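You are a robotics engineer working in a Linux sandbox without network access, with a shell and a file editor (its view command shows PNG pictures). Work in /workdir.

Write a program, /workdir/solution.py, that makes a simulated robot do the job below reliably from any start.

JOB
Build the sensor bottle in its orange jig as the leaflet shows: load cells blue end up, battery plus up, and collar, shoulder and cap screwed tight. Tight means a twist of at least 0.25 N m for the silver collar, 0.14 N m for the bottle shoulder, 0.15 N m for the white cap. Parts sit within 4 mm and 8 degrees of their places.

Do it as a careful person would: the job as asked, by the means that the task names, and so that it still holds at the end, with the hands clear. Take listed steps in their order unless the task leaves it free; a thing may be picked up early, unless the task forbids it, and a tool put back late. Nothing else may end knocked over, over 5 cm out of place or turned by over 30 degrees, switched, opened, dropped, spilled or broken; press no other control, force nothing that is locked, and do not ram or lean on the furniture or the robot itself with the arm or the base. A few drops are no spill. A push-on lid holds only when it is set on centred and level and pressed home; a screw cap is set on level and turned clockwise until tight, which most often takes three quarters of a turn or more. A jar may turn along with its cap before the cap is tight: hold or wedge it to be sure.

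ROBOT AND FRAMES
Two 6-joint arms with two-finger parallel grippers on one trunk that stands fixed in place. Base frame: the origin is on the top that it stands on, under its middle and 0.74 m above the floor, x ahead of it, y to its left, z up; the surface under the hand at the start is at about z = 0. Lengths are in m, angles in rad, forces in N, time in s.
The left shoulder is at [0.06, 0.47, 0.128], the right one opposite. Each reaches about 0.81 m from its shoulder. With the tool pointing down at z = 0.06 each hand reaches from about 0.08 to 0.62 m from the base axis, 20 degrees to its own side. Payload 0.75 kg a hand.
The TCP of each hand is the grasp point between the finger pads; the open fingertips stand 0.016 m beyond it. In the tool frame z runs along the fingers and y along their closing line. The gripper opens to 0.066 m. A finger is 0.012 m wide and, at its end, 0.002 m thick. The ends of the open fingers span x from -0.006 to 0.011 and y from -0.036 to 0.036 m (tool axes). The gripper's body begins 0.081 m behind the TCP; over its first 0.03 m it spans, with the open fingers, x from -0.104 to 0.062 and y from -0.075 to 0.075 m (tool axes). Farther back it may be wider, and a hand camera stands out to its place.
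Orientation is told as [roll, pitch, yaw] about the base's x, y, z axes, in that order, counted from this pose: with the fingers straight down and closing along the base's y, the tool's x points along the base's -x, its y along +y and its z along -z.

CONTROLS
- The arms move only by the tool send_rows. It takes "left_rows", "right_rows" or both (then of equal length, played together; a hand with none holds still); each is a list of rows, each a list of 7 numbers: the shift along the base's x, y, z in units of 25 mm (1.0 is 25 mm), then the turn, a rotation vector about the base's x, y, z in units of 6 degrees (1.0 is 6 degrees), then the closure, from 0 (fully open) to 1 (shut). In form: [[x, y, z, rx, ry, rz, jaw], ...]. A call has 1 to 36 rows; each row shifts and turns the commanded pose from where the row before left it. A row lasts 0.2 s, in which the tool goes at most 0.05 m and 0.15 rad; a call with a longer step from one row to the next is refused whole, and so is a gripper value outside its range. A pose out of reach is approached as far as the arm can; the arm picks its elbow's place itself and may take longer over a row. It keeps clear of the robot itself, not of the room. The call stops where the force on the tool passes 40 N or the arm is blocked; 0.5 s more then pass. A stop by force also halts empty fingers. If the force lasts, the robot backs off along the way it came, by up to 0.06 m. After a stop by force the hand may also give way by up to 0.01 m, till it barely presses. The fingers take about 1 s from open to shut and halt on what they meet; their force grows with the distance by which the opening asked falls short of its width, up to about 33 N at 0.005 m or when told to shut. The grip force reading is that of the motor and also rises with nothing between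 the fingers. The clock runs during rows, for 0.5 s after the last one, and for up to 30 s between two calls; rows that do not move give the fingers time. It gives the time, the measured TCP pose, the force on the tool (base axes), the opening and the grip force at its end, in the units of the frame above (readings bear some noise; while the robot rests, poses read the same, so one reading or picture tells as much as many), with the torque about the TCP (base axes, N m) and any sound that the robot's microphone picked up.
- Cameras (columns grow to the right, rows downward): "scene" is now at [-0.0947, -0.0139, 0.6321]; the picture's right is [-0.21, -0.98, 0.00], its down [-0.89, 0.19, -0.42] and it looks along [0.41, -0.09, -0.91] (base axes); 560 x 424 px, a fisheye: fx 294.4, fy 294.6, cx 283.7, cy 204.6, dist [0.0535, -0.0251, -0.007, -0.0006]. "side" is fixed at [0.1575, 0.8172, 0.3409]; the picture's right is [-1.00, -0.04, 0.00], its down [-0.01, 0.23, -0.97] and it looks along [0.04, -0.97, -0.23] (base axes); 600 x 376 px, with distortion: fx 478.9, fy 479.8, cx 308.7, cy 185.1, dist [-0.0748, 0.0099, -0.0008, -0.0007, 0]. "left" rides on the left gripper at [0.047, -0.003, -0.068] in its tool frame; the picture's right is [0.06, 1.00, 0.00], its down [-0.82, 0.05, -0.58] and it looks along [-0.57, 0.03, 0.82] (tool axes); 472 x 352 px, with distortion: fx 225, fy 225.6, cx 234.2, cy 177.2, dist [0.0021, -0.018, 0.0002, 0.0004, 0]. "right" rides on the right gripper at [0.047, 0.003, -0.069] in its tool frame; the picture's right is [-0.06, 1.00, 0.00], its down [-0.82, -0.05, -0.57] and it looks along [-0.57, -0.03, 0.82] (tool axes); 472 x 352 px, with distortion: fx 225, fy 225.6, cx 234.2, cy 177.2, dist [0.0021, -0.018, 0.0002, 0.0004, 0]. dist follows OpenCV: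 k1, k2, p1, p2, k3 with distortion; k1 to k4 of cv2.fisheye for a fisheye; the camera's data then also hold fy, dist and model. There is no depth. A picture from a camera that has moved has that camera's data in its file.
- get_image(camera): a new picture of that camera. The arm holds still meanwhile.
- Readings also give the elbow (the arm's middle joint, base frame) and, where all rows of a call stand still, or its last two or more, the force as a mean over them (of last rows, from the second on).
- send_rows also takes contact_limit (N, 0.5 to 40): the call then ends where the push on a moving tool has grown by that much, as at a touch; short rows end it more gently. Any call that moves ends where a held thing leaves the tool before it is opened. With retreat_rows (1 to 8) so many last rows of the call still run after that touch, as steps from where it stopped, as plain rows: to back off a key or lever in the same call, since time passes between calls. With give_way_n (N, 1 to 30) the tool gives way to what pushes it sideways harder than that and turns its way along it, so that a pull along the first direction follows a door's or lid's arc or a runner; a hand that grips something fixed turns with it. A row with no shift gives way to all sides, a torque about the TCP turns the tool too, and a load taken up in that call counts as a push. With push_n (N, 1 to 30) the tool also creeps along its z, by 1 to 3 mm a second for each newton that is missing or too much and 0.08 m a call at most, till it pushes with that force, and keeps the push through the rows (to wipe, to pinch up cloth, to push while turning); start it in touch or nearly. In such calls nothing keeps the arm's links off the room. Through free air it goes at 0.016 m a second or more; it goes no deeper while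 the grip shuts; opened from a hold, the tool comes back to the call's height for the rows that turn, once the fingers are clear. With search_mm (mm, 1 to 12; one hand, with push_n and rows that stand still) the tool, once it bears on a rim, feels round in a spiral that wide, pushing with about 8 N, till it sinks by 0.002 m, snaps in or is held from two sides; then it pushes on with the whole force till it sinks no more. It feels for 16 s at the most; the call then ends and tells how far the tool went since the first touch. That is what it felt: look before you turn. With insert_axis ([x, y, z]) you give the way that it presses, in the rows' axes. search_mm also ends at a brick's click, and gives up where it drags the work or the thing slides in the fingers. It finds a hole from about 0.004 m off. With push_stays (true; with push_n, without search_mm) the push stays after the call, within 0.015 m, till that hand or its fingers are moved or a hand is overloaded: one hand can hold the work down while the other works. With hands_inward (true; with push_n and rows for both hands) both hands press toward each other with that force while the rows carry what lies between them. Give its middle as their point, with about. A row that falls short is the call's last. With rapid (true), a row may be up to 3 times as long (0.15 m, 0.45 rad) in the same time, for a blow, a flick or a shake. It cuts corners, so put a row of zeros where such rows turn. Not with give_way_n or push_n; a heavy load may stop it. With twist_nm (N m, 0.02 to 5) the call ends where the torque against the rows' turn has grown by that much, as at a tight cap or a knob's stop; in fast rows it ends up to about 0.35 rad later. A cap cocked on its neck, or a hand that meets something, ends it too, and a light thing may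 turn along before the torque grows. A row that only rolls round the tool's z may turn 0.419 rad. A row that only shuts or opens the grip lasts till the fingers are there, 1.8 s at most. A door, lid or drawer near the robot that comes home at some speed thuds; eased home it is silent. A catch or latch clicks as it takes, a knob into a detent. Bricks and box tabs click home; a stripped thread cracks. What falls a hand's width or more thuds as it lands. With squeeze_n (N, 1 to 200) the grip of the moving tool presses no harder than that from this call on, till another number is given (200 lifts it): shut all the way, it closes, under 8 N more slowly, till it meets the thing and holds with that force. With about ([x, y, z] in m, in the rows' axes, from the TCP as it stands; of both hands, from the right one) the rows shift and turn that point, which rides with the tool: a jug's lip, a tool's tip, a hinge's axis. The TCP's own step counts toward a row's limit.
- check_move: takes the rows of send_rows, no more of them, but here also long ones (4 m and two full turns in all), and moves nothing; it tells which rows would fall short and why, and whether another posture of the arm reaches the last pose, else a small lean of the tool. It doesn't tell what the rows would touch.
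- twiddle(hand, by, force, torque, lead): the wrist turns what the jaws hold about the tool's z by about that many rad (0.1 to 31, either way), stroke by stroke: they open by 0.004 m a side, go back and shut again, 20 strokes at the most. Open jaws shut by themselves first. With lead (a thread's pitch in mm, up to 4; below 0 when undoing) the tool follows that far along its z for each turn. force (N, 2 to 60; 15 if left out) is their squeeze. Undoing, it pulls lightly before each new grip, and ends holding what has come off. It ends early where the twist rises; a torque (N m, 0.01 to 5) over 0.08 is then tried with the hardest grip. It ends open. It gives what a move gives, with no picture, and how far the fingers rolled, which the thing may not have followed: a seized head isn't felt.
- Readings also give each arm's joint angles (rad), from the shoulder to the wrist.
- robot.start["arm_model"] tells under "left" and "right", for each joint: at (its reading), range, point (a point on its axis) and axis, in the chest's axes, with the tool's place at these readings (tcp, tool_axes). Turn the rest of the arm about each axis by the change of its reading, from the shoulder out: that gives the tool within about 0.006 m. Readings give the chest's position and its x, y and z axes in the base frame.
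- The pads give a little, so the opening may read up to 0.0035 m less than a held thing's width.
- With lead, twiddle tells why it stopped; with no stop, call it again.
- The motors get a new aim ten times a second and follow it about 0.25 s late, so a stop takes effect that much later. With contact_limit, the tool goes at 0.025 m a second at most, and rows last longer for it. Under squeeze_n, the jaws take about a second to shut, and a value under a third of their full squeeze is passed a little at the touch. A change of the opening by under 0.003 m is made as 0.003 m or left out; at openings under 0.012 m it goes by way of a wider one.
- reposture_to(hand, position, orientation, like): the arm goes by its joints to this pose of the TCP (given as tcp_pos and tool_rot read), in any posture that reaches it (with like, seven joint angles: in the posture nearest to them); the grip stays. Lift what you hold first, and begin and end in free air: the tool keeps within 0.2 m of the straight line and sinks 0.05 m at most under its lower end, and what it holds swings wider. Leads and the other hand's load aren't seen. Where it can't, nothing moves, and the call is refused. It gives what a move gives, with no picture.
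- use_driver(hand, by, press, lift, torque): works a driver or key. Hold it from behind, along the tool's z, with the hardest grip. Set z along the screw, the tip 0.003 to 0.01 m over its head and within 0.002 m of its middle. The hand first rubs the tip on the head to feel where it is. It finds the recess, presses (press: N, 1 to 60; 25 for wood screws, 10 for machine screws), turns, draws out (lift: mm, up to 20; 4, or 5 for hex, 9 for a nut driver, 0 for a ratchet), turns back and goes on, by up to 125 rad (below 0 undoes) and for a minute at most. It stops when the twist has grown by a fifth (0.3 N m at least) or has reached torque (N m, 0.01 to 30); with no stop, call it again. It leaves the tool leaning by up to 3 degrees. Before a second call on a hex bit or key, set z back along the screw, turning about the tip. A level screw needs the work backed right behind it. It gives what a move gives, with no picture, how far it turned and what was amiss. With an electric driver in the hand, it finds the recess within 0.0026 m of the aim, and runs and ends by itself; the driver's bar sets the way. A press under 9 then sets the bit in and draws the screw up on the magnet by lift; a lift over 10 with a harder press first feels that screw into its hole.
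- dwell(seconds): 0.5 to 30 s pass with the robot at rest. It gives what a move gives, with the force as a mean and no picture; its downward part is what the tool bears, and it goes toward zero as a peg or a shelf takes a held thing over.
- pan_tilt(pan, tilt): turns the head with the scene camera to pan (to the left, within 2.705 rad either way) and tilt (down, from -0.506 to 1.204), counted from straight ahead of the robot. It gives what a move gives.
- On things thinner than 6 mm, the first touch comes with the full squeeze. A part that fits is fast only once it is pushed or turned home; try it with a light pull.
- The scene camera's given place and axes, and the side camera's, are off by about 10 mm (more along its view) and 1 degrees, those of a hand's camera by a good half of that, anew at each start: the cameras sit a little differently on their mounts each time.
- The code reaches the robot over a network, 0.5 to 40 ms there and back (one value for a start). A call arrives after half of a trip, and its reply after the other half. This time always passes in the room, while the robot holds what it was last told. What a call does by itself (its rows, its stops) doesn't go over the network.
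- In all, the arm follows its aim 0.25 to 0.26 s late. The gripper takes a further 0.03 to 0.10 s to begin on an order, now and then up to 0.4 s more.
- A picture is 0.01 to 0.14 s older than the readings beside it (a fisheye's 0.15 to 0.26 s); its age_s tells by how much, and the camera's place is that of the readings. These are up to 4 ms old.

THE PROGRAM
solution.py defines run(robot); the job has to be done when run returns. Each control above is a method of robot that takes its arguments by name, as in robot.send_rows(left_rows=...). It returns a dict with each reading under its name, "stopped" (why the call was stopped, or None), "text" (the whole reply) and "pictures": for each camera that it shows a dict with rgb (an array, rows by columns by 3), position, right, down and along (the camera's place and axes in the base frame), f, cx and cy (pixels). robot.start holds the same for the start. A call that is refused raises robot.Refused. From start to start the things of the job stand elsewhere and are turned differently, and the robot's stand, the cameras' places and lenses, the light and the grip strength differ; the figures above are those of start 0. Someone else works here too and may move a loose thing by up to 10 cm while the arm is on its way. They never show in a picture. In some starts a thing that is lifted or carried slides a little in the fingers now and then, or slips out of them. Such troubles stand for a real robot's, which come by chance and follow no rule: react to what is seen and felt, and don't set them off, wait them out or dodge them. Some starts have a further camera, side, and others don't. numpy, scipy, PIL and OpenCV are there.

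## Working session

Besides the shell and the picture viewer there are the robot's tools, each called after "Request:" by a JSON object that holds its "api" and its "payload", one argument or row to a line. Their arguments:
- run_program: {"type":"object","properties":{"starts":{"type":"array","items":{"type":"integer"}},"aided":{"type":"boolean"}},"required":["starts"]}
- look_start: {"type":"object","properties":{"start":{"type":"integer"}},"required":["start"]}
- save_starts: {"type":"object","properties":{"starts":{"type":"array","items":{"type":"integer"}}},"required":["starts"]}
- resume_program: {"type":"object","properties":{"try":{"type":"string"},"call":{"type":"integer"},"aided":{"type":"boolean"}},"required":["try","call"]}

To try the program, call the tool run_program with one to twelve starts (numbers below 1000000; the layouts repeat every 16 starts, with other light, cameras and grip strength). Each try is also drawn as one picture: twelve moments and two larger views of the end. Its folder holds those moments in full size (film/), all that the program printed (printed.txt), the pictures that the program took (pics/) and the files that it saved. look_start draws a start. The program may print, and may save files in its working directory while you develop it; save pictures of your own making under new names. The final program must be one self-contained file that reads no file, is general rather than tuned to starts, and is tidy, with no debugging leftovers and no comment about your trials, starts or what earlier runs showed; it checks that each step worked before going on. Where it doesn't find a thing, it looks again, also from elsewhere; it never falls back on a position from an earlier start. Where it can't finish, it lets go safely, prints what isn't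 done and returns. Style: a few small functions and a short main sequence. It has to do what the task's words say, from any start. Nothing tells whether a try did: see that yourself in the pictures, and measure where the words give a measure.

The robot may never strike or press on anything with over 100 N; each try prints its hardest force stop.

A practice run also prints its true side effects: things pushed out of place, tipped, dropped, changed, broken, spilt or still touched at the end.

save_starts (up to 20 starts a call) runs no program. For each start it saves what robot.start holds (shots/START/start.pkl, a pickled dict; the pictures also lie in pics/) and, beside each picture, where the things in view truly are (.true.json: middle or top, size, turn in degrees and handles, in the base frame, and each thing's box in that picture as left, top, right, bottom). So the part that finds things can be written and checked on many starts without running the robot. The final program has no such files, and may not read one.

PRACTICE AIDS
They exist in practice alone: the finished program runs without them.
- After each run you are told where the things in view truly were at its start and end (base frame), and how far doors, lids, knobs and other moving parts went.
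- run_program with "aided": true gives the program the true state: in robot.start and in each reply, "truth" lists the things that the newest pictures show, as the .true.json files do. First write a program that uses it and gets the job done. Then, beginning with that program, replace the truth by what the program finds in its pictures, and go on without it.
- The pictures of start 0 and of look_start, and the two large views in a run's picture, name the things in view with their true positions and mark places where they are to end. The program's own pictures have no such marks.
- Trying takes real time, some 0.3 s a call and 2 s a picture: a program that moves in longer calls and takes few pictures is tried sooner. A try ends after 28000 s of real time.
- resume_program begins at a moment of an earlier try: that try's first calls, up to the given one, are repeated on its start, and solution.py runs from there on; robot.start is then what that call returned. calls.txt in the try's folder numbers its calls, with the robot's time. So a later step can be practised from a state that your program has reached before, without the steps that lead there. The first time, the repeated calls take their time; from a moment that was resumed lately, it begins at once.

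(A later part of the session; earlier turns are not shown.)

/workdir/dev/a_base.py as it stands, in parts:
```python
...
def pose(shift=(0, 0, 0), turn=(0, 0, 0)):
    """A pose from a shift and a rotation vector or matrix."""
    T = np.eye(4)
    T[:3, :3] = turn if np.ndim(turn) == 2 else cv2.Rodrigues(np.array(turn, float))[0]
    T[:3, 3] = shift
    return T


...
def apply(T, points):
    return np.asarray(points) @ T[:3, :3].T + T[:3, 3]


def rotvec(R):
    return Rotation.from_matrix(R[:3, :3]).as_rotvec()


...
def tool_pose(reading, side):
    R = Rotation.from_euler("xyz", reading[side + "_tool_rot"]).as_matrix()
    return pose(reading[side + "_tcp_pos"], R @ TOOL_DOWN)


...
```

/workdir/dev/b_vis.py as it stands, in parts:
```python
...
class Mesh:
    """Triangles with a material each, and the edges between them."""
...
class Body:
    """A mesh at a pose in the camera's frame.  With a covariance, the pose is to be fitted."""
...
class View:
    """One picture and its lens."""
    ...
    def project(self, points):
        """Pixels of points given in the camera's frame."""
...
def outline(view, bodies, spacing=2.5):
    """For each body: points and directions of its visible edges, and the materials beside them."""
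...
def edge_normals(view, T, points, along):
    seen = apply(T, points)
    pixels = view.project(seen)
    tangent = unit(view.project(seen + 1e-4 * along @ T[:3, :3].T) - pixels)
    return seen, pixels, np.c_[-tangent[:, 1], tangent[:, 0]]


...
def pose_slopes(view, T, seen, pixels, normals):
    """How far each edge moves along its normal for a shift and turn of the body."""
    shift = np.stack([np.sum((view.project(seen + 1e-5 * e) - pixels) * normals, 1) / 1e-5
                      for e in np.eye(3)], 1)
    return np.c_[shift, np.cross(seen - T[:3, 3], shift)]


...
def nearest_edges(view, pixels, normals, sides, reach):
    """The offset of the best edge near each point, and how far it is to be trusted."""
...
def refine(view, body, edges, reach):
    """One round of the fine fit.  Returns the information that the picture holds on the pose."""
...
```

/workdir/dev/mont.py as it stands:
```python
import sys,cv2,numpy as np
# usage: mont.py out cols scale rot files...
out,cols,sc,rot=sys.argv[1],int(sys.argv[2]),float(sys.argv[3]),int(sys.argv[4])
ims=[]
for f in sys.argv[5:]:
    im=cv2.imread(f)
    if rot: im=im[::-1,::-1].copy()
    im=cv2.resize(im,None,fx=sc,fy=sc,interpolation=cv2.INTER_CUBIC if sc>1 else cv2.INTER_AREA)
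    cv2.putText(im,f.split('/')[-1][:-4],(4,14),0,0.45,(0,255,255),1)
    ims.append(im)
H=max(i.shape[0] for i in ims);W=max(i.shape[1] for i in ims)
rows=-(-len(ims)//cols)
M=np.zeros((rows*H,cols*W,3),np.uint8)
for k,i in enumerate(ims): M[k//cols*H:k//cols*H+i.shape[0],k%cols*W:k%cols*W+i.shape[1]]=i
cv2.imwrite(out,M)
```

View /tmp/m.png

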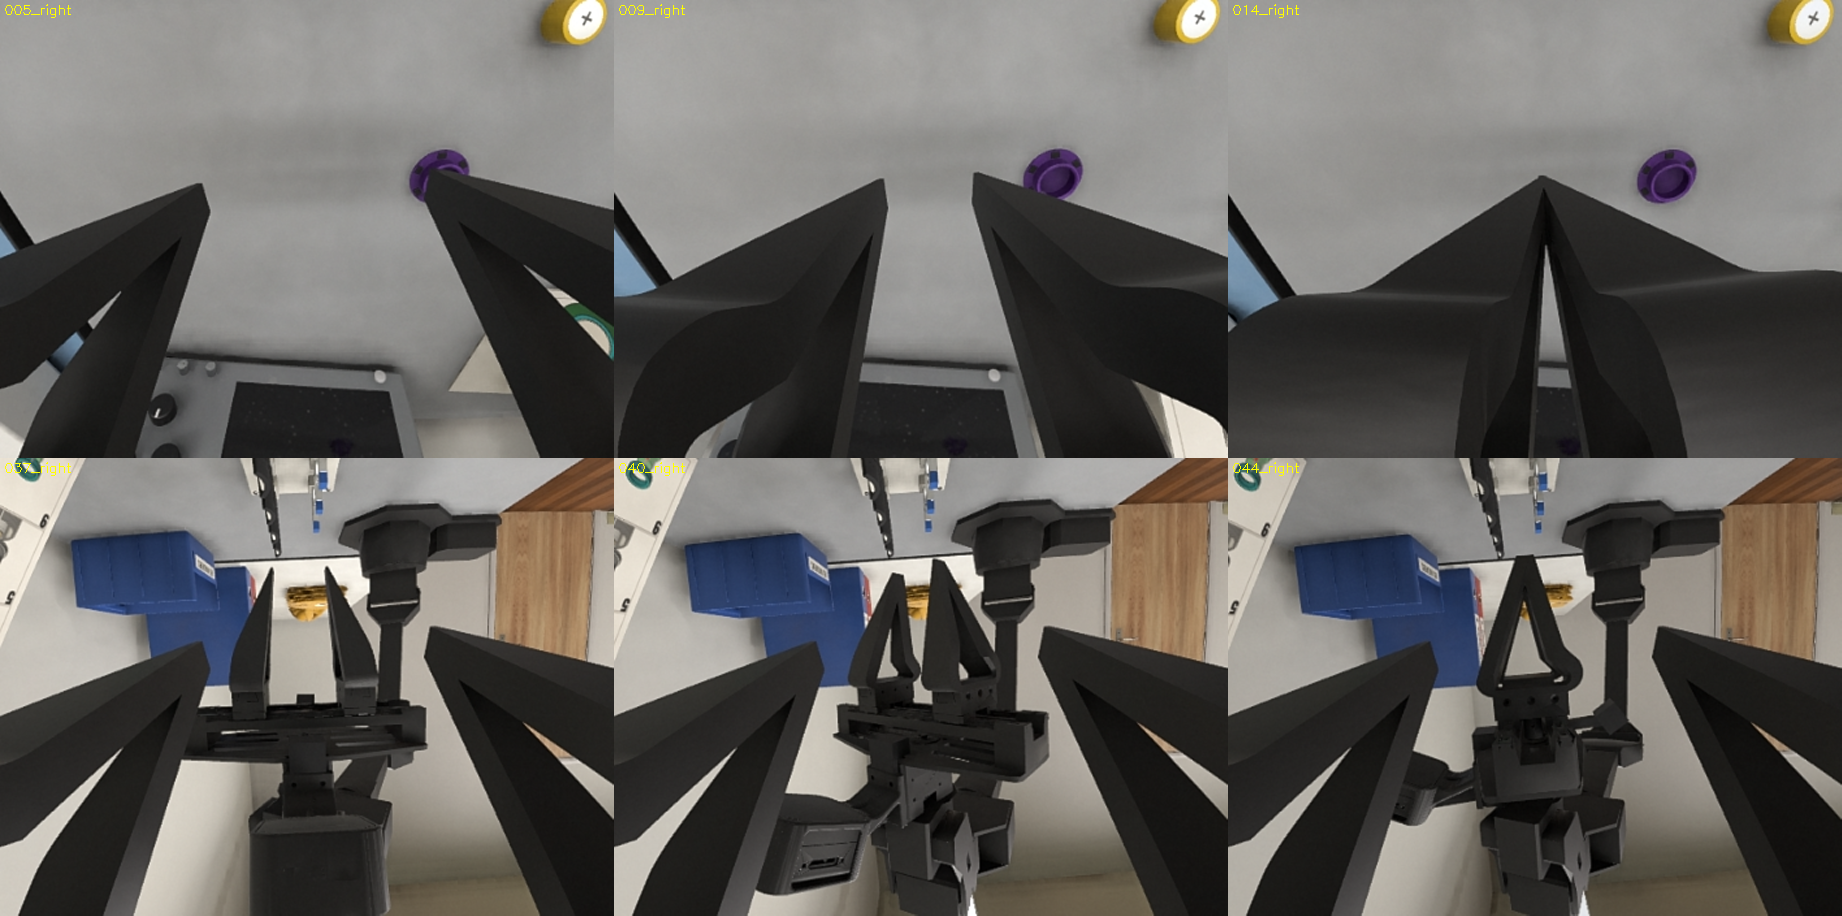

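```bash
cd /workdir; cat > dev/c_shapes.py <<'E'


# ---------------------------------------------------------------- shapes (in millimetres)

def lathe(profile, stuff, at=(0, 0), steps=48):
    """Faces of a turned shape.  The profile's (radius, height) points run up its outside."""
    angles = np.linspace(0, 2 * np.pi, steps + 1)
    rings = [np.c_[at[0] + r * np.cos(angles), at[1] + r * np.sin(angles), np.full(steps + 1, z)]
             for r, z in profile]
    stuff = [stuff] * len(profile) if isinstance(stuff, str) else stuff
    return [([a[i], a[i + 1], b[i + 1], b[i]], m)
            for a, b, m in zip(rings, rings[1:], stuff) for i in range(steps)]


def loft(lower, upper, stuff):
    """Faces of the solid between two convex outlines, both anticlockwise from above."""
    n = len(lower)
    walls = [[lower[i], lower[(i + 1) % n], upper[(i + 1) % n], upper[i]] for i in range(n)]
    return [(face, stuff) for face in walls + [lower[::-1], upper]]


def rectangle(x, y, z, length, width):
    return [(x + a * length / 2, y + b * width / 2, z) for a, b in ((-1, -1), (1, -1), (1, 1), (-1, 1))]


def block(x, y, length, width, bottom, top, stuff):
    return loft(rectangle(x, y, bottom, length, width), rectangle(x, y, top, length, width), stuff)


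def placed(faces, T):
    return [(apply(T, face), stuff) for face, stuff in faces]
E
cat > dev/tools.py <<'E'
import pickle,sys,os,json
for f in ('a_base','b_vis','c_shapes'): exec(open(f'/workdir/dev/{f}.py').read())
np.set_printoptions(precision=2,suppress=True,linewidth=170)
def cov(t,r): return np.diag(np.r_[np.ones(3)*t*MM,np.ones(3)*r*DEG]**2)
def draw(view,bodies,sc=2,box=None):
    im=np.clip(255*(np.clip(view.rgb,0,255)/255)**0.8,0,255).astype(np.uint8)[...,::-1]
    x0,y0,x1,y1=box or (0,0,im.shape[1],im.shape[0])
    im=cv2.resize(im[y0:y1,x0:x1],None,fx=sc,fy=sc,interpolation=cv2.INTER_CUBIC)
    for k,(b,e) in enumerate(zip(bodies,outline(view,bodies))):
        if e is None or not len(e[0]): continue
        for u in view.project(apply(b.T,e[0])):
            u=(u-[x0,y0]+.5)*sc-.5
            cv2.circle(im,(int(round(u[0])),int(round(u[1]))),1 if sc>2 else 0,[(0,255,255),(255,0,255),(255,255,0),(0,0,255)][k%4],-1)
    return im
def sheet(ims,cols,out='/tmp/m.png'):
    H=max(i.shape[0] for i in ims);W=max(i.shape[1] for i in ims)
    M=np.zeros((-(-len(ims)//cols)*H,cols*W,3),np.uint8)
    for k,i in enumerate(ims): M[k//cols*H:k//cols*H+i.shape[0],k%cols*W:k%cols*W+i.shape[1]]=i
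    cv2.imwrite(out,M)
def loadpic(path):
    p=json.load(open(path[:-4]+'.json')); p['rgb']=cv2.imread(path)[...,::-1].copy(); return p
def shape_slopes(view,body,edges,meshes,eps):
    """d(normal offset)/d(param) for each sample"""
    pts,along,sides=edges; m=body.mesh
    V=m.corners.reshape(-1,3)
    from scipy.spatial import cKDTree
    idx=cKDTree(V).query(m.edges.reshape(-1,3))[1].reshape(-1,2)
    A,B=m.edges[:,0],m.edges[:,1]; L=B-A
    t=np.clip((pts@L.T-np.sum(A*L,1))/np.sum(L*L,1),0,1)
    d2=np.sum(pts**2,1)[:,None]-2*pts@A.T+np.sum(A*A,1)-2*t*(pts@L.T-np.sum(A*L,1))+t*t*np.sum(L*L,1)
    e=d2.argmin(1); t=t[np.arange(len(e)),e][:,None]
    seen,px,n=edge_normals(view,body.T,pts,along)
    out=[]
    for m2 in meshes:
        D=m2.corners.reshape(-1,3)-V
        d=D[idx[e,0]]*(1-t)+D[idx[e,1]]*t
        out.append(np.sum((view.project(apply(body.T,pts+d))-px)*n,1)/eps)
    return np.array(out).T
def bundle(items,build,P,free,iters=4,reach=2.0,psig=3.0):
    """items: list of (view,bodies); bodies[0] uses the parametric mesh (build(P) or build(P,item_key))"""
    for it in range(iters):
        cache={}
        H=np.eye(len(free))/psig**2; g=np.zeros(len(free)); res=[]
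        for item in items:
            view,bodies=item[:2]; key=item[2:]
            if key not in cache: cache[key]=(Mesh(build(P,*key)),[Mesh(build({**P,k:P[k]+0.05},*key)) for k in free])
            mesh,ms=cache[key]
            b=bodies[0]; b.mesh=mesh
            e=outline(view,bodies)[0]
            if len(e[0])<12: continue
            for w in (reach+1,reach,reach): refine(view,b,e,w)
            seen,px,n=edge_normals(view,b.T,e[0],e[1])
            f,w=nearest_edges(view,px,n,e[2],reach)
            w=w*np.clip(1-(f/reach)**2,0,1)**2
            Jp=pose_slopes(view,b.T,seen,px,n); Js=shape_slopes(view,b,e,ms,0.05)
            S=np.linalg.inv(b.cov)
            A=np.linalg.inv(Jp.T*w@Jp+S); B=Js.T*w@Jp
            H+=Js.T*w@Js-B@A@B.T; g+=Js.T@(w*f)-B@A@(Jp.T@(w*f)+S@gap(b.T,b.prior))
            res.append(np.sqrt(np.sum(w*f*f)/w.sum()))
        d=np.linalg.solve(H,g); sd=np.sqrt(np.diag(np.linalg.inv(H)))
        for k,x in zip(free,d): P[k]+=x
        print('rms %.3f'%np.mean(res),' '.join('%s=%.2f'%(k,P[k]) for k in free),flush=True)
    print('sd',' '.join('%s=%.2f'%(k,s) for k,s in zip(free,sd)))
    return P
E
cat > dev/fit_finger.py <<'E'
exec(open('/workdir/dev/tools.py').read())
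start,D=pickle.load(open('runs/006_start0/data.pkl','rb'))
for tag,h,r,p in D[:12]:
    v=View(p); T=tool_pose(r,h); M=inv(T)@v.T
    print(h,r[h+'_gripper_width'],M[:3,3]*1000,rotvec(M)/DEG)
for s in range(6):
    d=pickle.load(open(f'shots/{s}/start.pkl','rb'))
    for h in ('left','right'):
        p=d['pictures'][h]; v=View(p); M=inv(tool_pose(d,h))@v.T
        print(s,h,M[:3,3]*1000,rotvec(M)/DEG,p['f'],p['fy'],p['cx'],p['cy'],p['dist'],p['rgb'].shape)
E
python3 dev/fit_finger.py; python3 dev/mont.py /tmp/m.png 4 1 0 shots/{2,3,4,5,8,9,10,14}/pics/000_{left,right}.png
```

```text
right 0.066 [ 46.89   3.56 -68.56] [-26.87 -28.51  90.23]
right 0.0461 [ 46.72   3.45 -68.55] [-26.89 -28.47  90.2 ]
right 0.026 [ 46.72   3.46 -68.65] [-26.88 -28.43  90.23]
right 0.01 [ 46.62   3.49 -68.64] [-26.79 -28.46  90.2 ]
right 0.0 [ 46.76   3.49 -68.55] [-26.88 -28.5   90.2 ]
right 0.066 [ 46.72   3.56 -68.38] [-26.88 -28.43  90.22]
left 0.066 [ 46.84  -1.88 -68.06] [-28.1  -26.32  83.61]
left 0.0461 [ 46.9   -2.18 -68.09] [-28.14 -26.35  83.6 ]
left 0.026 [ 46.9   -2.15 -68.09] [-28.09 -26.39  83.58]
left 0.01 [ 46.64  -1.99 -67.89] [-28.14 -26.38  83.59]
left 0.0 [ 46.64  -2.12 -67.89] [-28.13 -26.38  83.59]
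left 0.066 [ 46.84  -1.88 -67.89] [-28.13 -26.41  83.58]
0 left [ 47.25  -1.79 -68.08] [-28.11 -26.47  83.63] 225.0 225.6 234.2 177.2 [ 0.   -0.02  0.    0.    0.  ] (352, 472, 3)
0 right [ 46.74   3.43 -68.53] [-26.95 -28.41  90.15] 225.0 225.6 234.2 177.2 [ 0.   -0.02  0.    0.    0.  ] (352, 472, 3)
1 left [ 46.24  -1.89 -68.  ] [-28.08 -26.53  83.62] 225.0 225.6 234.2 177.2 [ 0.   -0.02  0.    0.    0.  ] (352, 472, 3)
1 right [ 46.3    3.28 -68.73] [-26.93 -28.56  90.26] 225.0 225.6 234.2 177.2 [ 0.   -0.02  0.    0.    0.  ] (352, 472, 3)
2 left [ 46.69  -3.46 -67.98] [-28.04 -26.3   83.65] 225.0 225.6 234.2 177.2 [ 0.   -0.02  0.    0.    0.  ] (352, 472, 3)
2 right [ 46.72   2.17 -68.52] [-26.79 -28.39  90.27] 225.0 225.6 234.2 177.2 [ 0.   -0.02  0.    0.    0.  ] (352, 472, 3)
3 left [ 46.92  -3.66 -68.12] [-28.1  -26.52  83.58] 225.0 225.6 234.2 177.2 [ 0.   -0.02  0.    0.    0.  ] (352, 472, 3)
3 right [ 47.03   1.99 -68.43] [-26.85 -28.63  90.22] 225.0 225.6 234.2 177.2 [ 0.   -0.02  0.    0.    0.  ] (352, 472, 3)
4 left [ 46.71  -2.14 -68.19] [-28.18 -26.41  83.6 ] 225.0 225.6 234.2 177.2 [ 0.   -0.02  0.    0.    0.  ] (352, 472, 3)
4 right [ 46.37   3.38 -68.54] [-27.05 -28.45  90.26] 225.0 225.6 234.2 177.2 [ 0.   -0.02  0.    0.    0.  ] (352, 472, 3)
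5 left [ 46.29  -3.18 -67.96] [-28.14 -26.37  83.57] 225.0 225.6 234.2 177.2 [ 0.   -0.02  0.    0.    0.  ] (352, 472, 3)
5 right [ 46.59   2.17 -68.51] [-26.99 -28.48  90.16] 225.0 225.6 234.2 177.2 [ 0.   -0.02  0.    0.    0.  ] (352, 472, 3)
```

View /tmp/m.png

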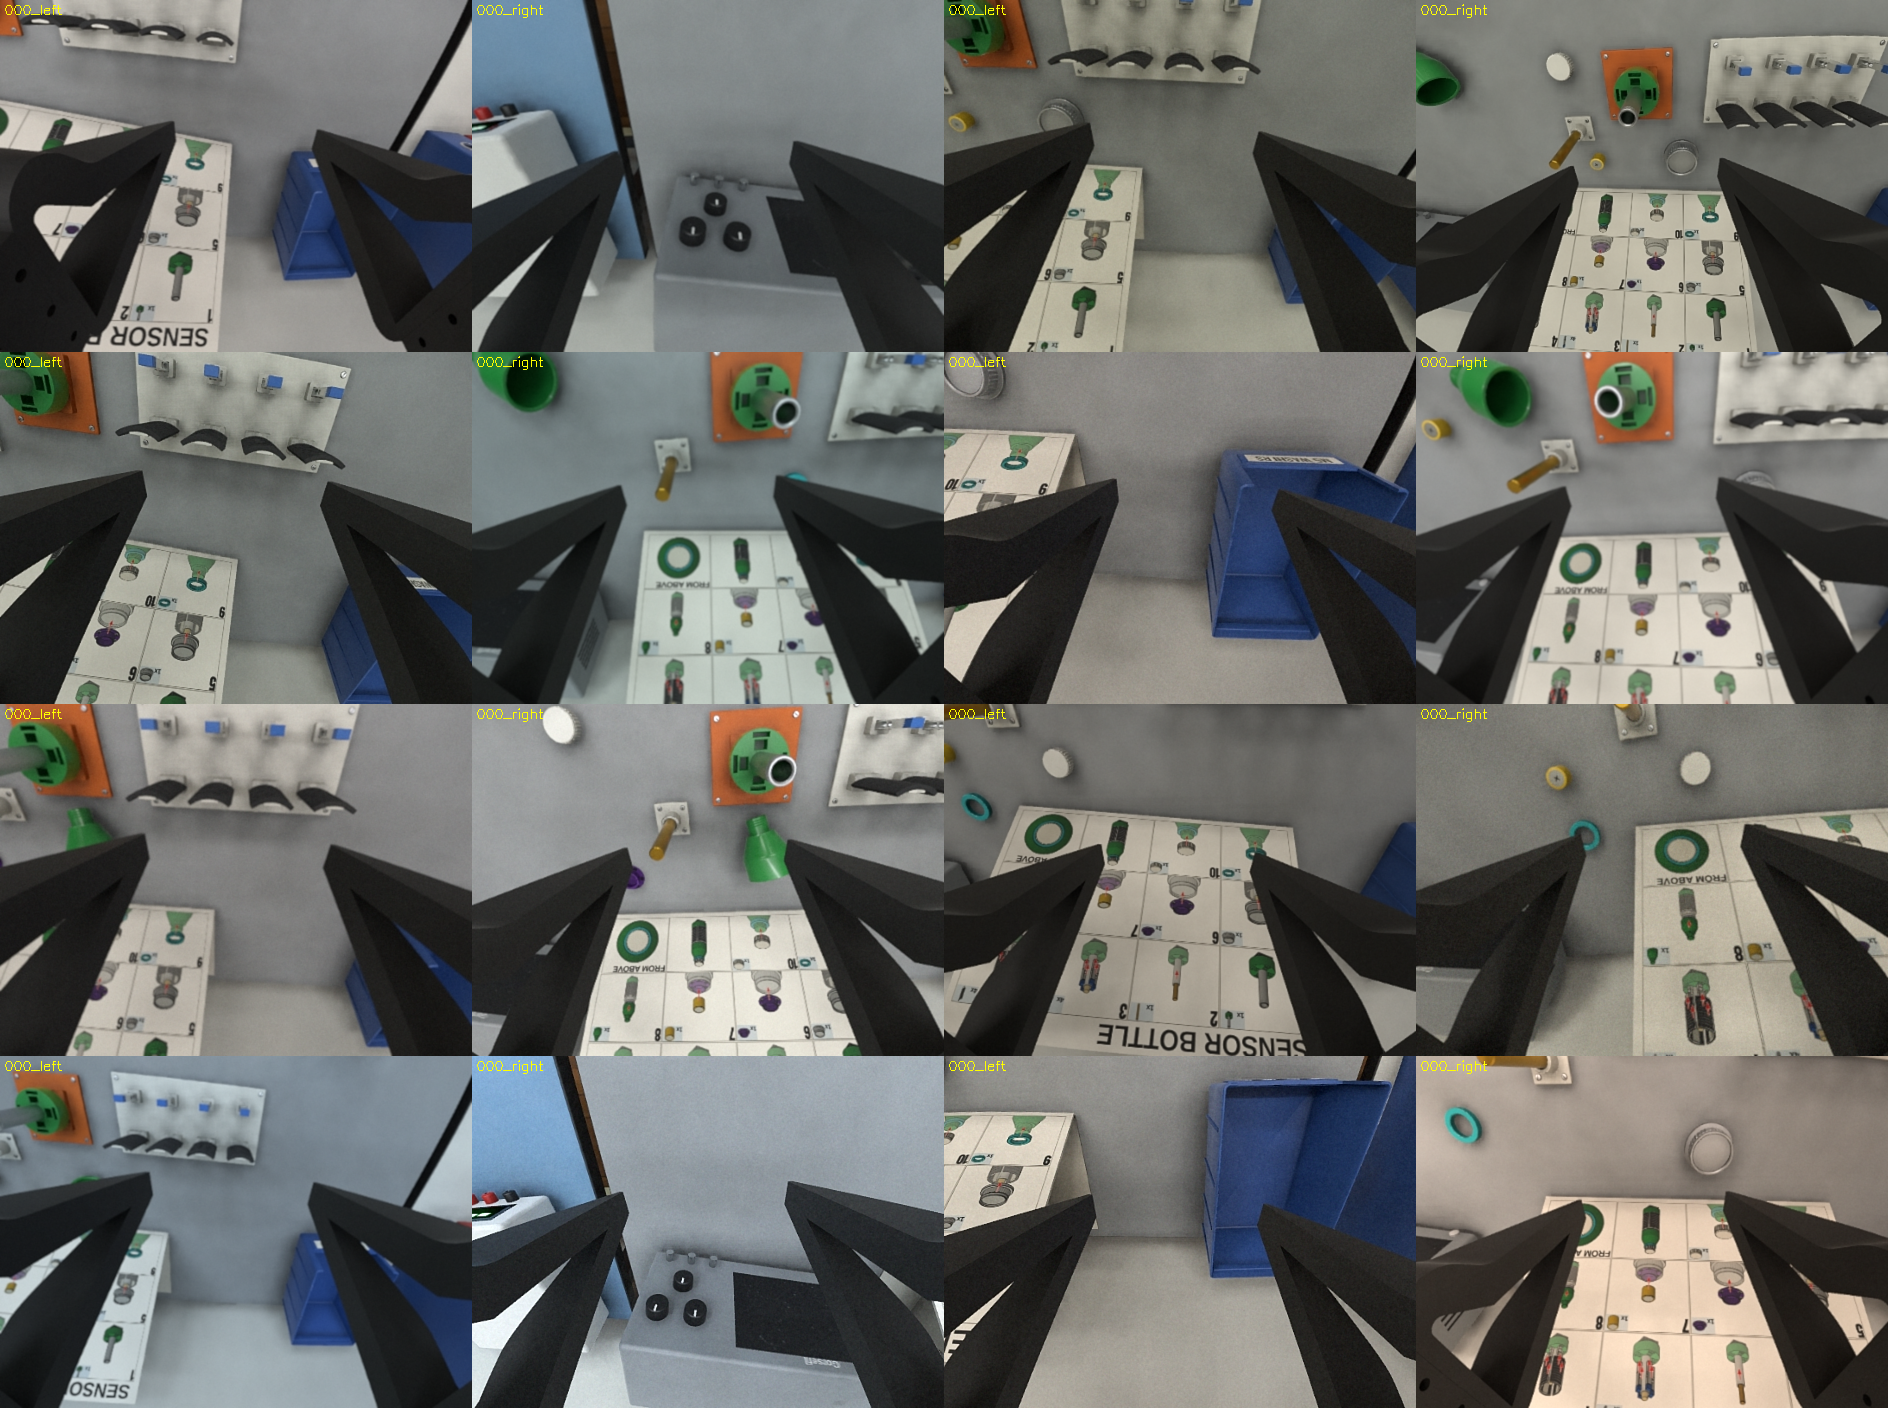

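```bash
cd /workdir; cat > dev/fit_finger.py <<'E'
exec(open('/workdir/dev/tools.py').read())
start,D=pickle.load(open('runs/006_start0/data.pkl','rb'))
def build(P,w):
    F=[]
    def sec(z,xa,xb,yi,yo): return [(xa,w/2+yi,z),(xb,w/2+yi,z),(xb,w/2+yo,z),(xa,w/2+yo,z)]
    f=loft(sec(-26,P['xa1'],P['xb1'],P['yi1'],P['yo1']),sec(P['zt'],P['xa0'],P['xb0'],P['yi0'],P['yo0']),'finger')
    return f+[([(x,-y,z) for x,y,z in face[::-1]],m) for face,m in f]
P=dict(xa0=-5,xb0=5,yi0=0,yo0=2,xa1=-18,xb1=18,yi1=2,yo1=15,zt=16)
def occ(w):
    f=block(0,w/2+14,70,34,-55,-23,'finger')
    return Mesh(f+[([(x,-y,z) for x,y,z in face[::-1]],m) for face,m in f])
items=[]
L=[(r,h,p) for tag,h,r,p in D[:12] if r[h+'_gripper_width']>0.02]
for s in range(16):
    d=pickle.load(open(f'shots/{s}/start.pkl','rb'))
    L+=[(d,h,d['pictures'][h]) for h in ('left','right')]
for r,h,p in L:
    v=View(p); T=inv(v.T)@tool_pose(r,h); w=round(r[h+'_gripper_width']*1000,1)
    b=Body(Mesh(build(P,w)),T,cov(5,0.6)); o=Body(occ(w),T)
    fit(v,[b],reach=25); fit(v,[b],reach=10); o.T=b.T
    items.append((v,[b,o],w))
bundle(items,build,P,['xa0','xb0','yi0','yo0','xa1','xb1','yi1','yo1','zt'],iters=3,reach=5)
bundle(items,build,P,['xa0','xb0','yi0','yo0','xa1','xb1','yi1','yo1','zt'],iters=3,reach=2)
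E=[]
for v,(b,o),w in items:
    e=gap(inv(b.prior),inv(b.T)); E.append(np.r_[e[:3]*1000,e[3:]/DEG]); print(w,round(b.match,2),E[-1])
print(np.mean(E[6:],0),np.std(E[6:],0))
sheet([draw(i[0],i[1],2) for i in (items[0],items[2],items[10],items[15])],2)
E
time python3 dev/fit_finger.py
```

```text
rms 1.050 xa0=-3.36 xb0=6.66 yi0=-0.22 yo0=0.81 xa1=-15.89 xb1=17.57 yi1=2.33 yo1=14.59 zt=17.04
rms 0.644 xa0=-2.08 xb0=8.13 yi0=-0.68 yo0=-0.55 xa1=-14.92 xb1=16.42 yi1=2.47 yo1=17.78 zt=15.22
rms 0.453 xa0=-1.66 xb0=8.65 yi0=-0.82 yo0=-1.37 xa1=-14.39 xb1=16.15 yi1=2.27 yo1=18.91 zt=14.49
sd xa0=0.87 xb0=0.80 yi0=0.37 yo0=0.39 xa1=1.06 xb1=0.74 yi1=0.44 yo1=0.86 zt=1.22
rms 0.396 xa0=-1.11 xb0=8.98 yi0=-1.15 yo0=-1.23 xa1=-14.26 xb1=16.21 yi1=2.26 yo1=18.86 zt=13.38
rms 0.236 xa0=-1.29 xb0=8.77 yi0=-0.95 yo0=-0.96 xa1=-14.58 xb1=16.19 yi1=2.46 yo1=19.28 zt=14.00
rms 0.248 xa0=-1.43 xb0=8.63 yi0=-0.87 yo0=-0.85 xa1=-14.70 xb1=16.15 yi1=2.50 yo1=19.43 zt=14.27
sd xa0=0.86 xb0=0.80 yi0=0.37 yo0=0.38 xa1=1.08 xb1=0.74 yi1=0.44 yo1=0.92 zt=1.21
66.0 0.89 [-3.45 -4.09  6.5  -0.16 -0.23  0.31]
46.1 1.0 [-3.86 -3.75  7.3  -0.   -0.15  0.41]
26.0 1.0 [-5.26 -3.87 10.02  0.12 -0.07  0.05]
66.0 0.9 [-3.29 -4.11  6.27 -0.13 -0.26  0.35]
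66.0 1.0 [ 9.8   1.08 -0.8   0.03  0.22  0.07]
46.1 1.0 [ 9.18  1.28  0.29 -0.01  0.2   0.01]
26.0 0.95 [ 7.81  1.98  3.12  0.36 -0.01  0.12]
66.0 1.0 [ 9.93  1.04 -0.84 -0.01  0.2   0.05]
66.0 0.99 [ 9.58  0.83 -0.54 -0.11  0.15 -0.03]
66.0 0.71 [-1.28 -0.79 -2.74 -0.77  0.4   1.7 ]
66.0 1.0 [-5.98  2.56 -3.5  -0.45  0.07 -0.06]
66.0 1.0 [-1.02  0.46  1.29  0.16 -0.02  0.01]
66.0 0.9 [-4.47 -7.69 -1.31  0.25  0.06 -1.41]
66.0 0.63 [ 1.93 -1.78 -0.52  0.9   0.39 -1.2 ]
65.9 0.97 [-4.45  2.73  1.5  -0.23 -0.32  0.26]
65.9 0.98 [11.57  3.27 -2.12 -0.12  0.25  0.09]
66.0 1.0 [-8.36 -0.13  8.13  0.15 -0.28 -0.04]
66.0 1.0 [-1.33  1.96 -4.64 -0.3  -0.08  0.15]
66.0 0.75 [-3.01 -7.49 -1.07 -0.04  0.56 -0.52]
66.0 1.0 [-0.53  3.93 -5.46 -0.08 -0.11  0.16]
66.0 0.99 [-0.99 -5.22 -3.9  -0.03 -0.39 -0.34]
66.0 1.0 [ 2.13 -2.37 -9.1  -0.39  0.11  0.31]
66.0 0.94 [-2.95  0.3  -0.85 -0.13  0.01  0.16]
66.0 0.98 [ 0.74 -3.91  6.05 -0.02 -0.37  0.43]
66.0 1.0 [-6.36  0.11 10.52  0.08 -0.23 -0.15]
66.0 0.96 [-0.19  0.52  0.2   0.02  0.14 -0.18]
65.9 1.0 [ 4.53 -0.78 -2.32 -0.09 -0.11  0.02]
65.9 0.93 [-3.28 -4.71 -0.71  0.26 -0.34  0.36]
65.9 1.0 [-6.96  1.88 -2.08 -0.04  0.27 -0.38]
65.9 0.9 [-4.24  0.56  0.78 -0.38  0.4   0.2 ]
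66.0 1.0 [ 1.96  4.6   2.3  -0.4  -0.54  0.14]
66.0 0.99 [-6.98 -1.26 -0.24 -0.45 -0.17  0.79]
65.9 0.92 [-5.14 -3.9   1.49  0.05  0.12 -0.12]
65.9 0.84 [ 0.22  6.79 -2.73 -0.32  0.13  0.34]
66.0 1.0 [-0.48  2.75 -1.96 -0.46  0.27  0.21]
66.0 0.95 [ 7.53  1.12 -7.33 -0.17 -0.36 -0.15]
65.9 0.9 [-1.72 -0.17  5.71 -0.16  0.11 -0.28]
65.9 1.0 [ 4.01 -1.09 -8.76  0.03 -0.05  0.18]
66.1 0.9 [ 3.74 -5.43 -6.39  0.23 -0.17  0.23]
66.1 0.64 [ 2.13  1.39 -4.66 -0.32  0.85  1.6 ]
[-0.06 -0.23 -0.96 -0.09  0.03  0.08] [5.07 3.29 4.3  0.3  0.3  0.57]
real	0m8.444s
user	0m12.038s
sys	0m0.493s
```

View /tmp/m.png

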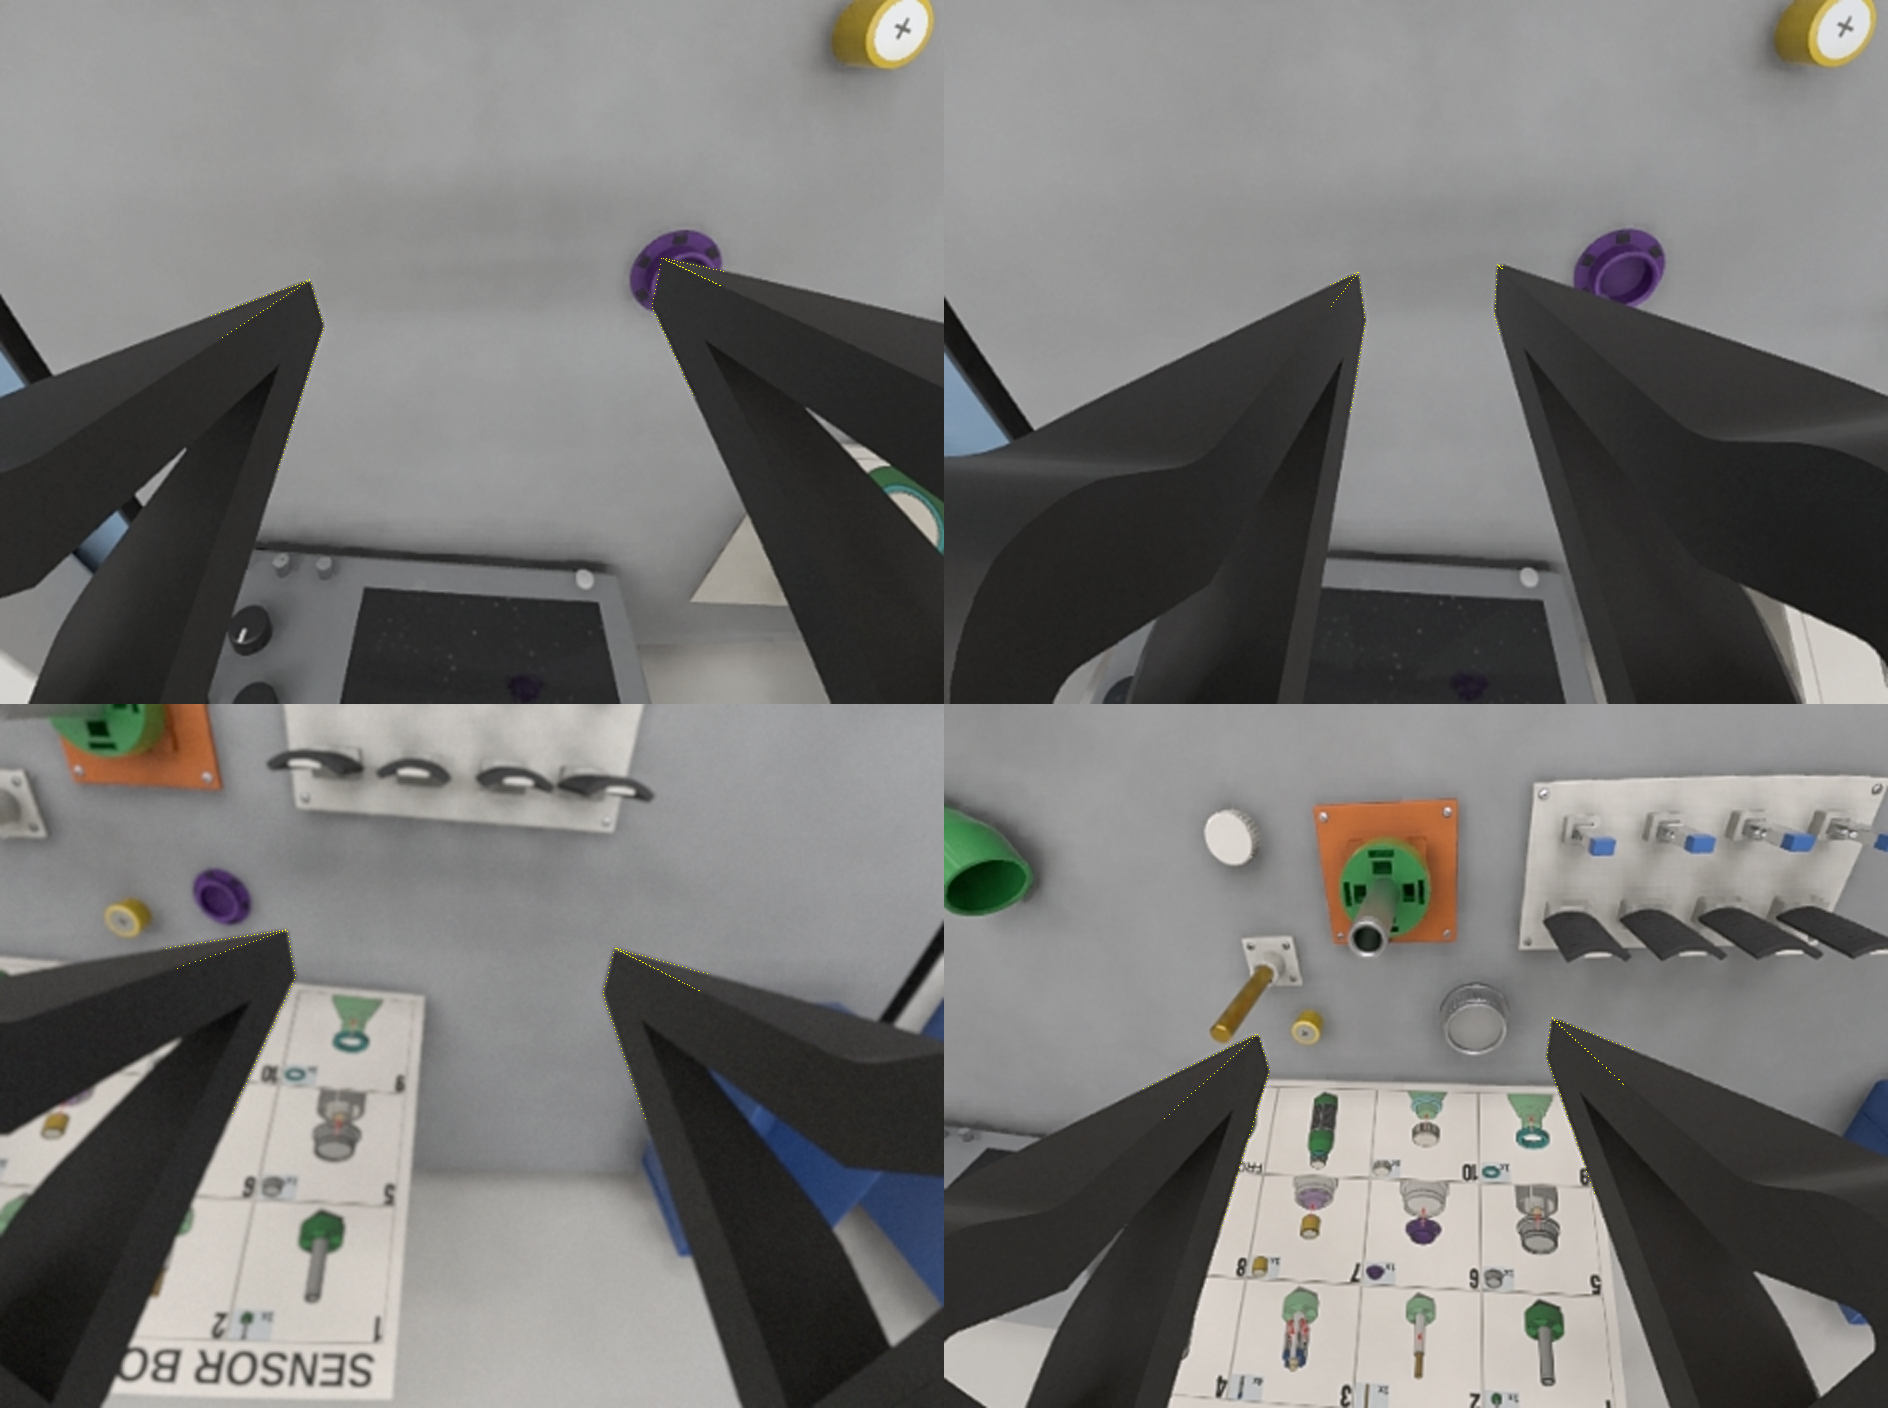

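```bash
cd /workdir; cat > dev/fit_jig.py <<'E'
exec(open('/workdir/dev/tools.py').read())
start,D=pickle.load(open('runs/006_start0/data.pkl','rb'))
def fingers(w):
    def sec(z,xa,xb,yi,yo): return [(xa,w/2+yi,z),(xb,w/2+yi,z),(xb,w/2+yo,z),(xa,w/2+yo,z)]
    f=loft(sec(-26,-16,18,1.5,20),sec(16,-2.5,9.5,-1,2),'finger')+block(0,w/2+19,62,34,-55,-24,'finger')
    return Mesh(f+[([(x,-y,z) for x,y,z in face[::-1]],m) for face,m in f])
def jig(P):
    F=block(0,0,P['a'],P['b'],0,P['h'],'orange')
    F+=lathe([(0,P['z0']),(31,P['z0']),(31,P['z1']),(0,P['z1'])],'green')
    F+=lathe([(P['ro'],P['z1']),(P['ro'],126),(P['ri'],126),(P['ri'],100),(0,100)],['metal','metal','hole','hole'])
    for k in range(4):
        F+=placed([(rectangle(P['cr'],0,P['z1']+.02,P['ct'],P['cw']),'hole'),(rectangle(P['pr'],0,P['z1']+.02,P['pt'],P['pw']),'hole')],pose(turn=Z*k*np.pi/2))
    return F
if __name__=='__main__':
    P=dict(a=100,b=100,h=6,z0=16,z1=40,ro=11,ri=8,cr=17,ct=9.5,cw=13.3,pr=26,pt=4.3,pw=17.5)
    S=pose([0.255,-0.02,0])
    M={'right':pose([-3.4e-3,-4.1e-3,6.5e-3]),'left':pose([9.8e-3,1e-3,-0.8e-3])}
    items=[];R=[]
    mesh=Mesh(jig(P)); fm=fingers(66)
    for tag,h,r,p in D:
        if tag!='jig': continue
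        v=View(p); Tt=tool_pose(r,h); mount=inv(Tt)@v.T; mount[:3,3]+=M[h][:3,3]
        b=Body(mesh,inv(Tt@mount)@S,cov(10,5)); o=Body(fm,inv(mount))
        fit(v,[b,o],reach=30); fit(v,[b,o],reach=10)
        items.append((v,[b,o])); R.append((h,r,p))
    print(np.array([i[1][0].match for i in items]))
    bundle(items,jig,P,list(P),iters=3,reach=4)
    for v,B in items: fit(v,B,reach=6)
    bundle(items,jig,P,list(P),iters=3,reach=1.5)
    print(np.array([i[1][0].match for i in items]))
    pickle.dump([(h,r,View(p).T,i[1][0].T,i[1][0].info,i[1][0].match) for (h,r,p),i in zip(R,items)],open('/tmp/poses.pkl','wb'))
    sheet([draw(i[0],i[1],3,(120,0,360,220)) for i in (items[0],items[2],items[30],items[35])],2)
E
time python3 dev/fit_jig.py
```

```text
[0.81 0.8  0.72 0.81 0.81 0.8  0.76 0.67 0.69 0.73 0.73 0.85 0.85 0.81 0.83 0.84 0.85 0.77 0.74 0.8  0.85 0.76 0.76 0.68 0.81 0.67 0.76 0.85 0.79 0.85 0.77 0.84 0.77
 0.78 0.84 0.8  0.86 0.86 0.82 0.77 0.82 0.82 0.83 0.82]
rms 0.615 a=100.45 b=100.48 h=5.40 z0=17.17 z1=41.22 ro=10.74 ri=7.69 cr=16.80 ct=8.52 cw=12.69 pr=25.60 pt=3.96 pw=16.80
rms 0.470 a=100.62 b=100.60 h=5.22 z0=17.19 z1=41.44 ro=10.59 ri=7.52 cr=16.81 ct=8.41 cw=12.67 pr=25.56 pt=4.00 pw=16.78
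rms 0.454 a=100.68 b=100.66 h=5.15 z0=17.15 z1=41.51 ro=10.53 ri=7.43 cr=16.81 ct=8.42 cw=12.69 pr=25.56 pt=4.01 pw=16.80
sd a=0.07 b=0.07 h=0.11 z0=0.13 z1=0.07 ro=0.02 ri=0.03 cr=0.05 ct=0.10 cw=0.10 pr=0.04 pt=0.07 pw=0.16
rms 0.264 a=100.61 b=100.54 h=5.04 z0=17.25 z1=41.72 ro=10.51 ri=7.34 cr=16.70 ct=8.65 cw=12.74 pr=25.45 pt=4.17 pw=16.80
rms 0.256 a=100.63 b=100.54 h=5.00 z0=17.26 z1=41.75 ro=10.50 ri=7.32 cr=16.68 ct=8.70 cw=12.75 pr=25.43 pt=4.20 pw=16.81
rms 0.254 a=100.64 b=100.56 h=4.97 z0=17.23 z1=41.76 ro=10.50 ri=7.32 cr=16.68 ct=8.71 cw=12.75 pr=25.43 pt=4.21 pw=16.81
sd a=0.07 b=0.07 h=0.12 z0=0.13 z1=0.07 ro=0.03 ri=0.03 cr=0.05 ct=0.11 cw=0.10 pr=0.04 pt=0.07 pw=0.15
[0.91 0.87 0.91 0.93 0.89 0.93 0.91 0.88 0.86 0.89 0.81 0.87 0.89 0.92 0.9  0.95 0.88 0.86 0.87 0.88 0.95 0.89 0.97 0.84 0.9  0.85 0.86 0.86 0.93 0.88 0.9  0.92 0.94
 0.94 0.91 0.86 0.91 0.92 0.91 0.89 0.87 0.88 0.92 0.91]
real	0m16.084s
user	0m28.512s
sys	0m0.274s
```

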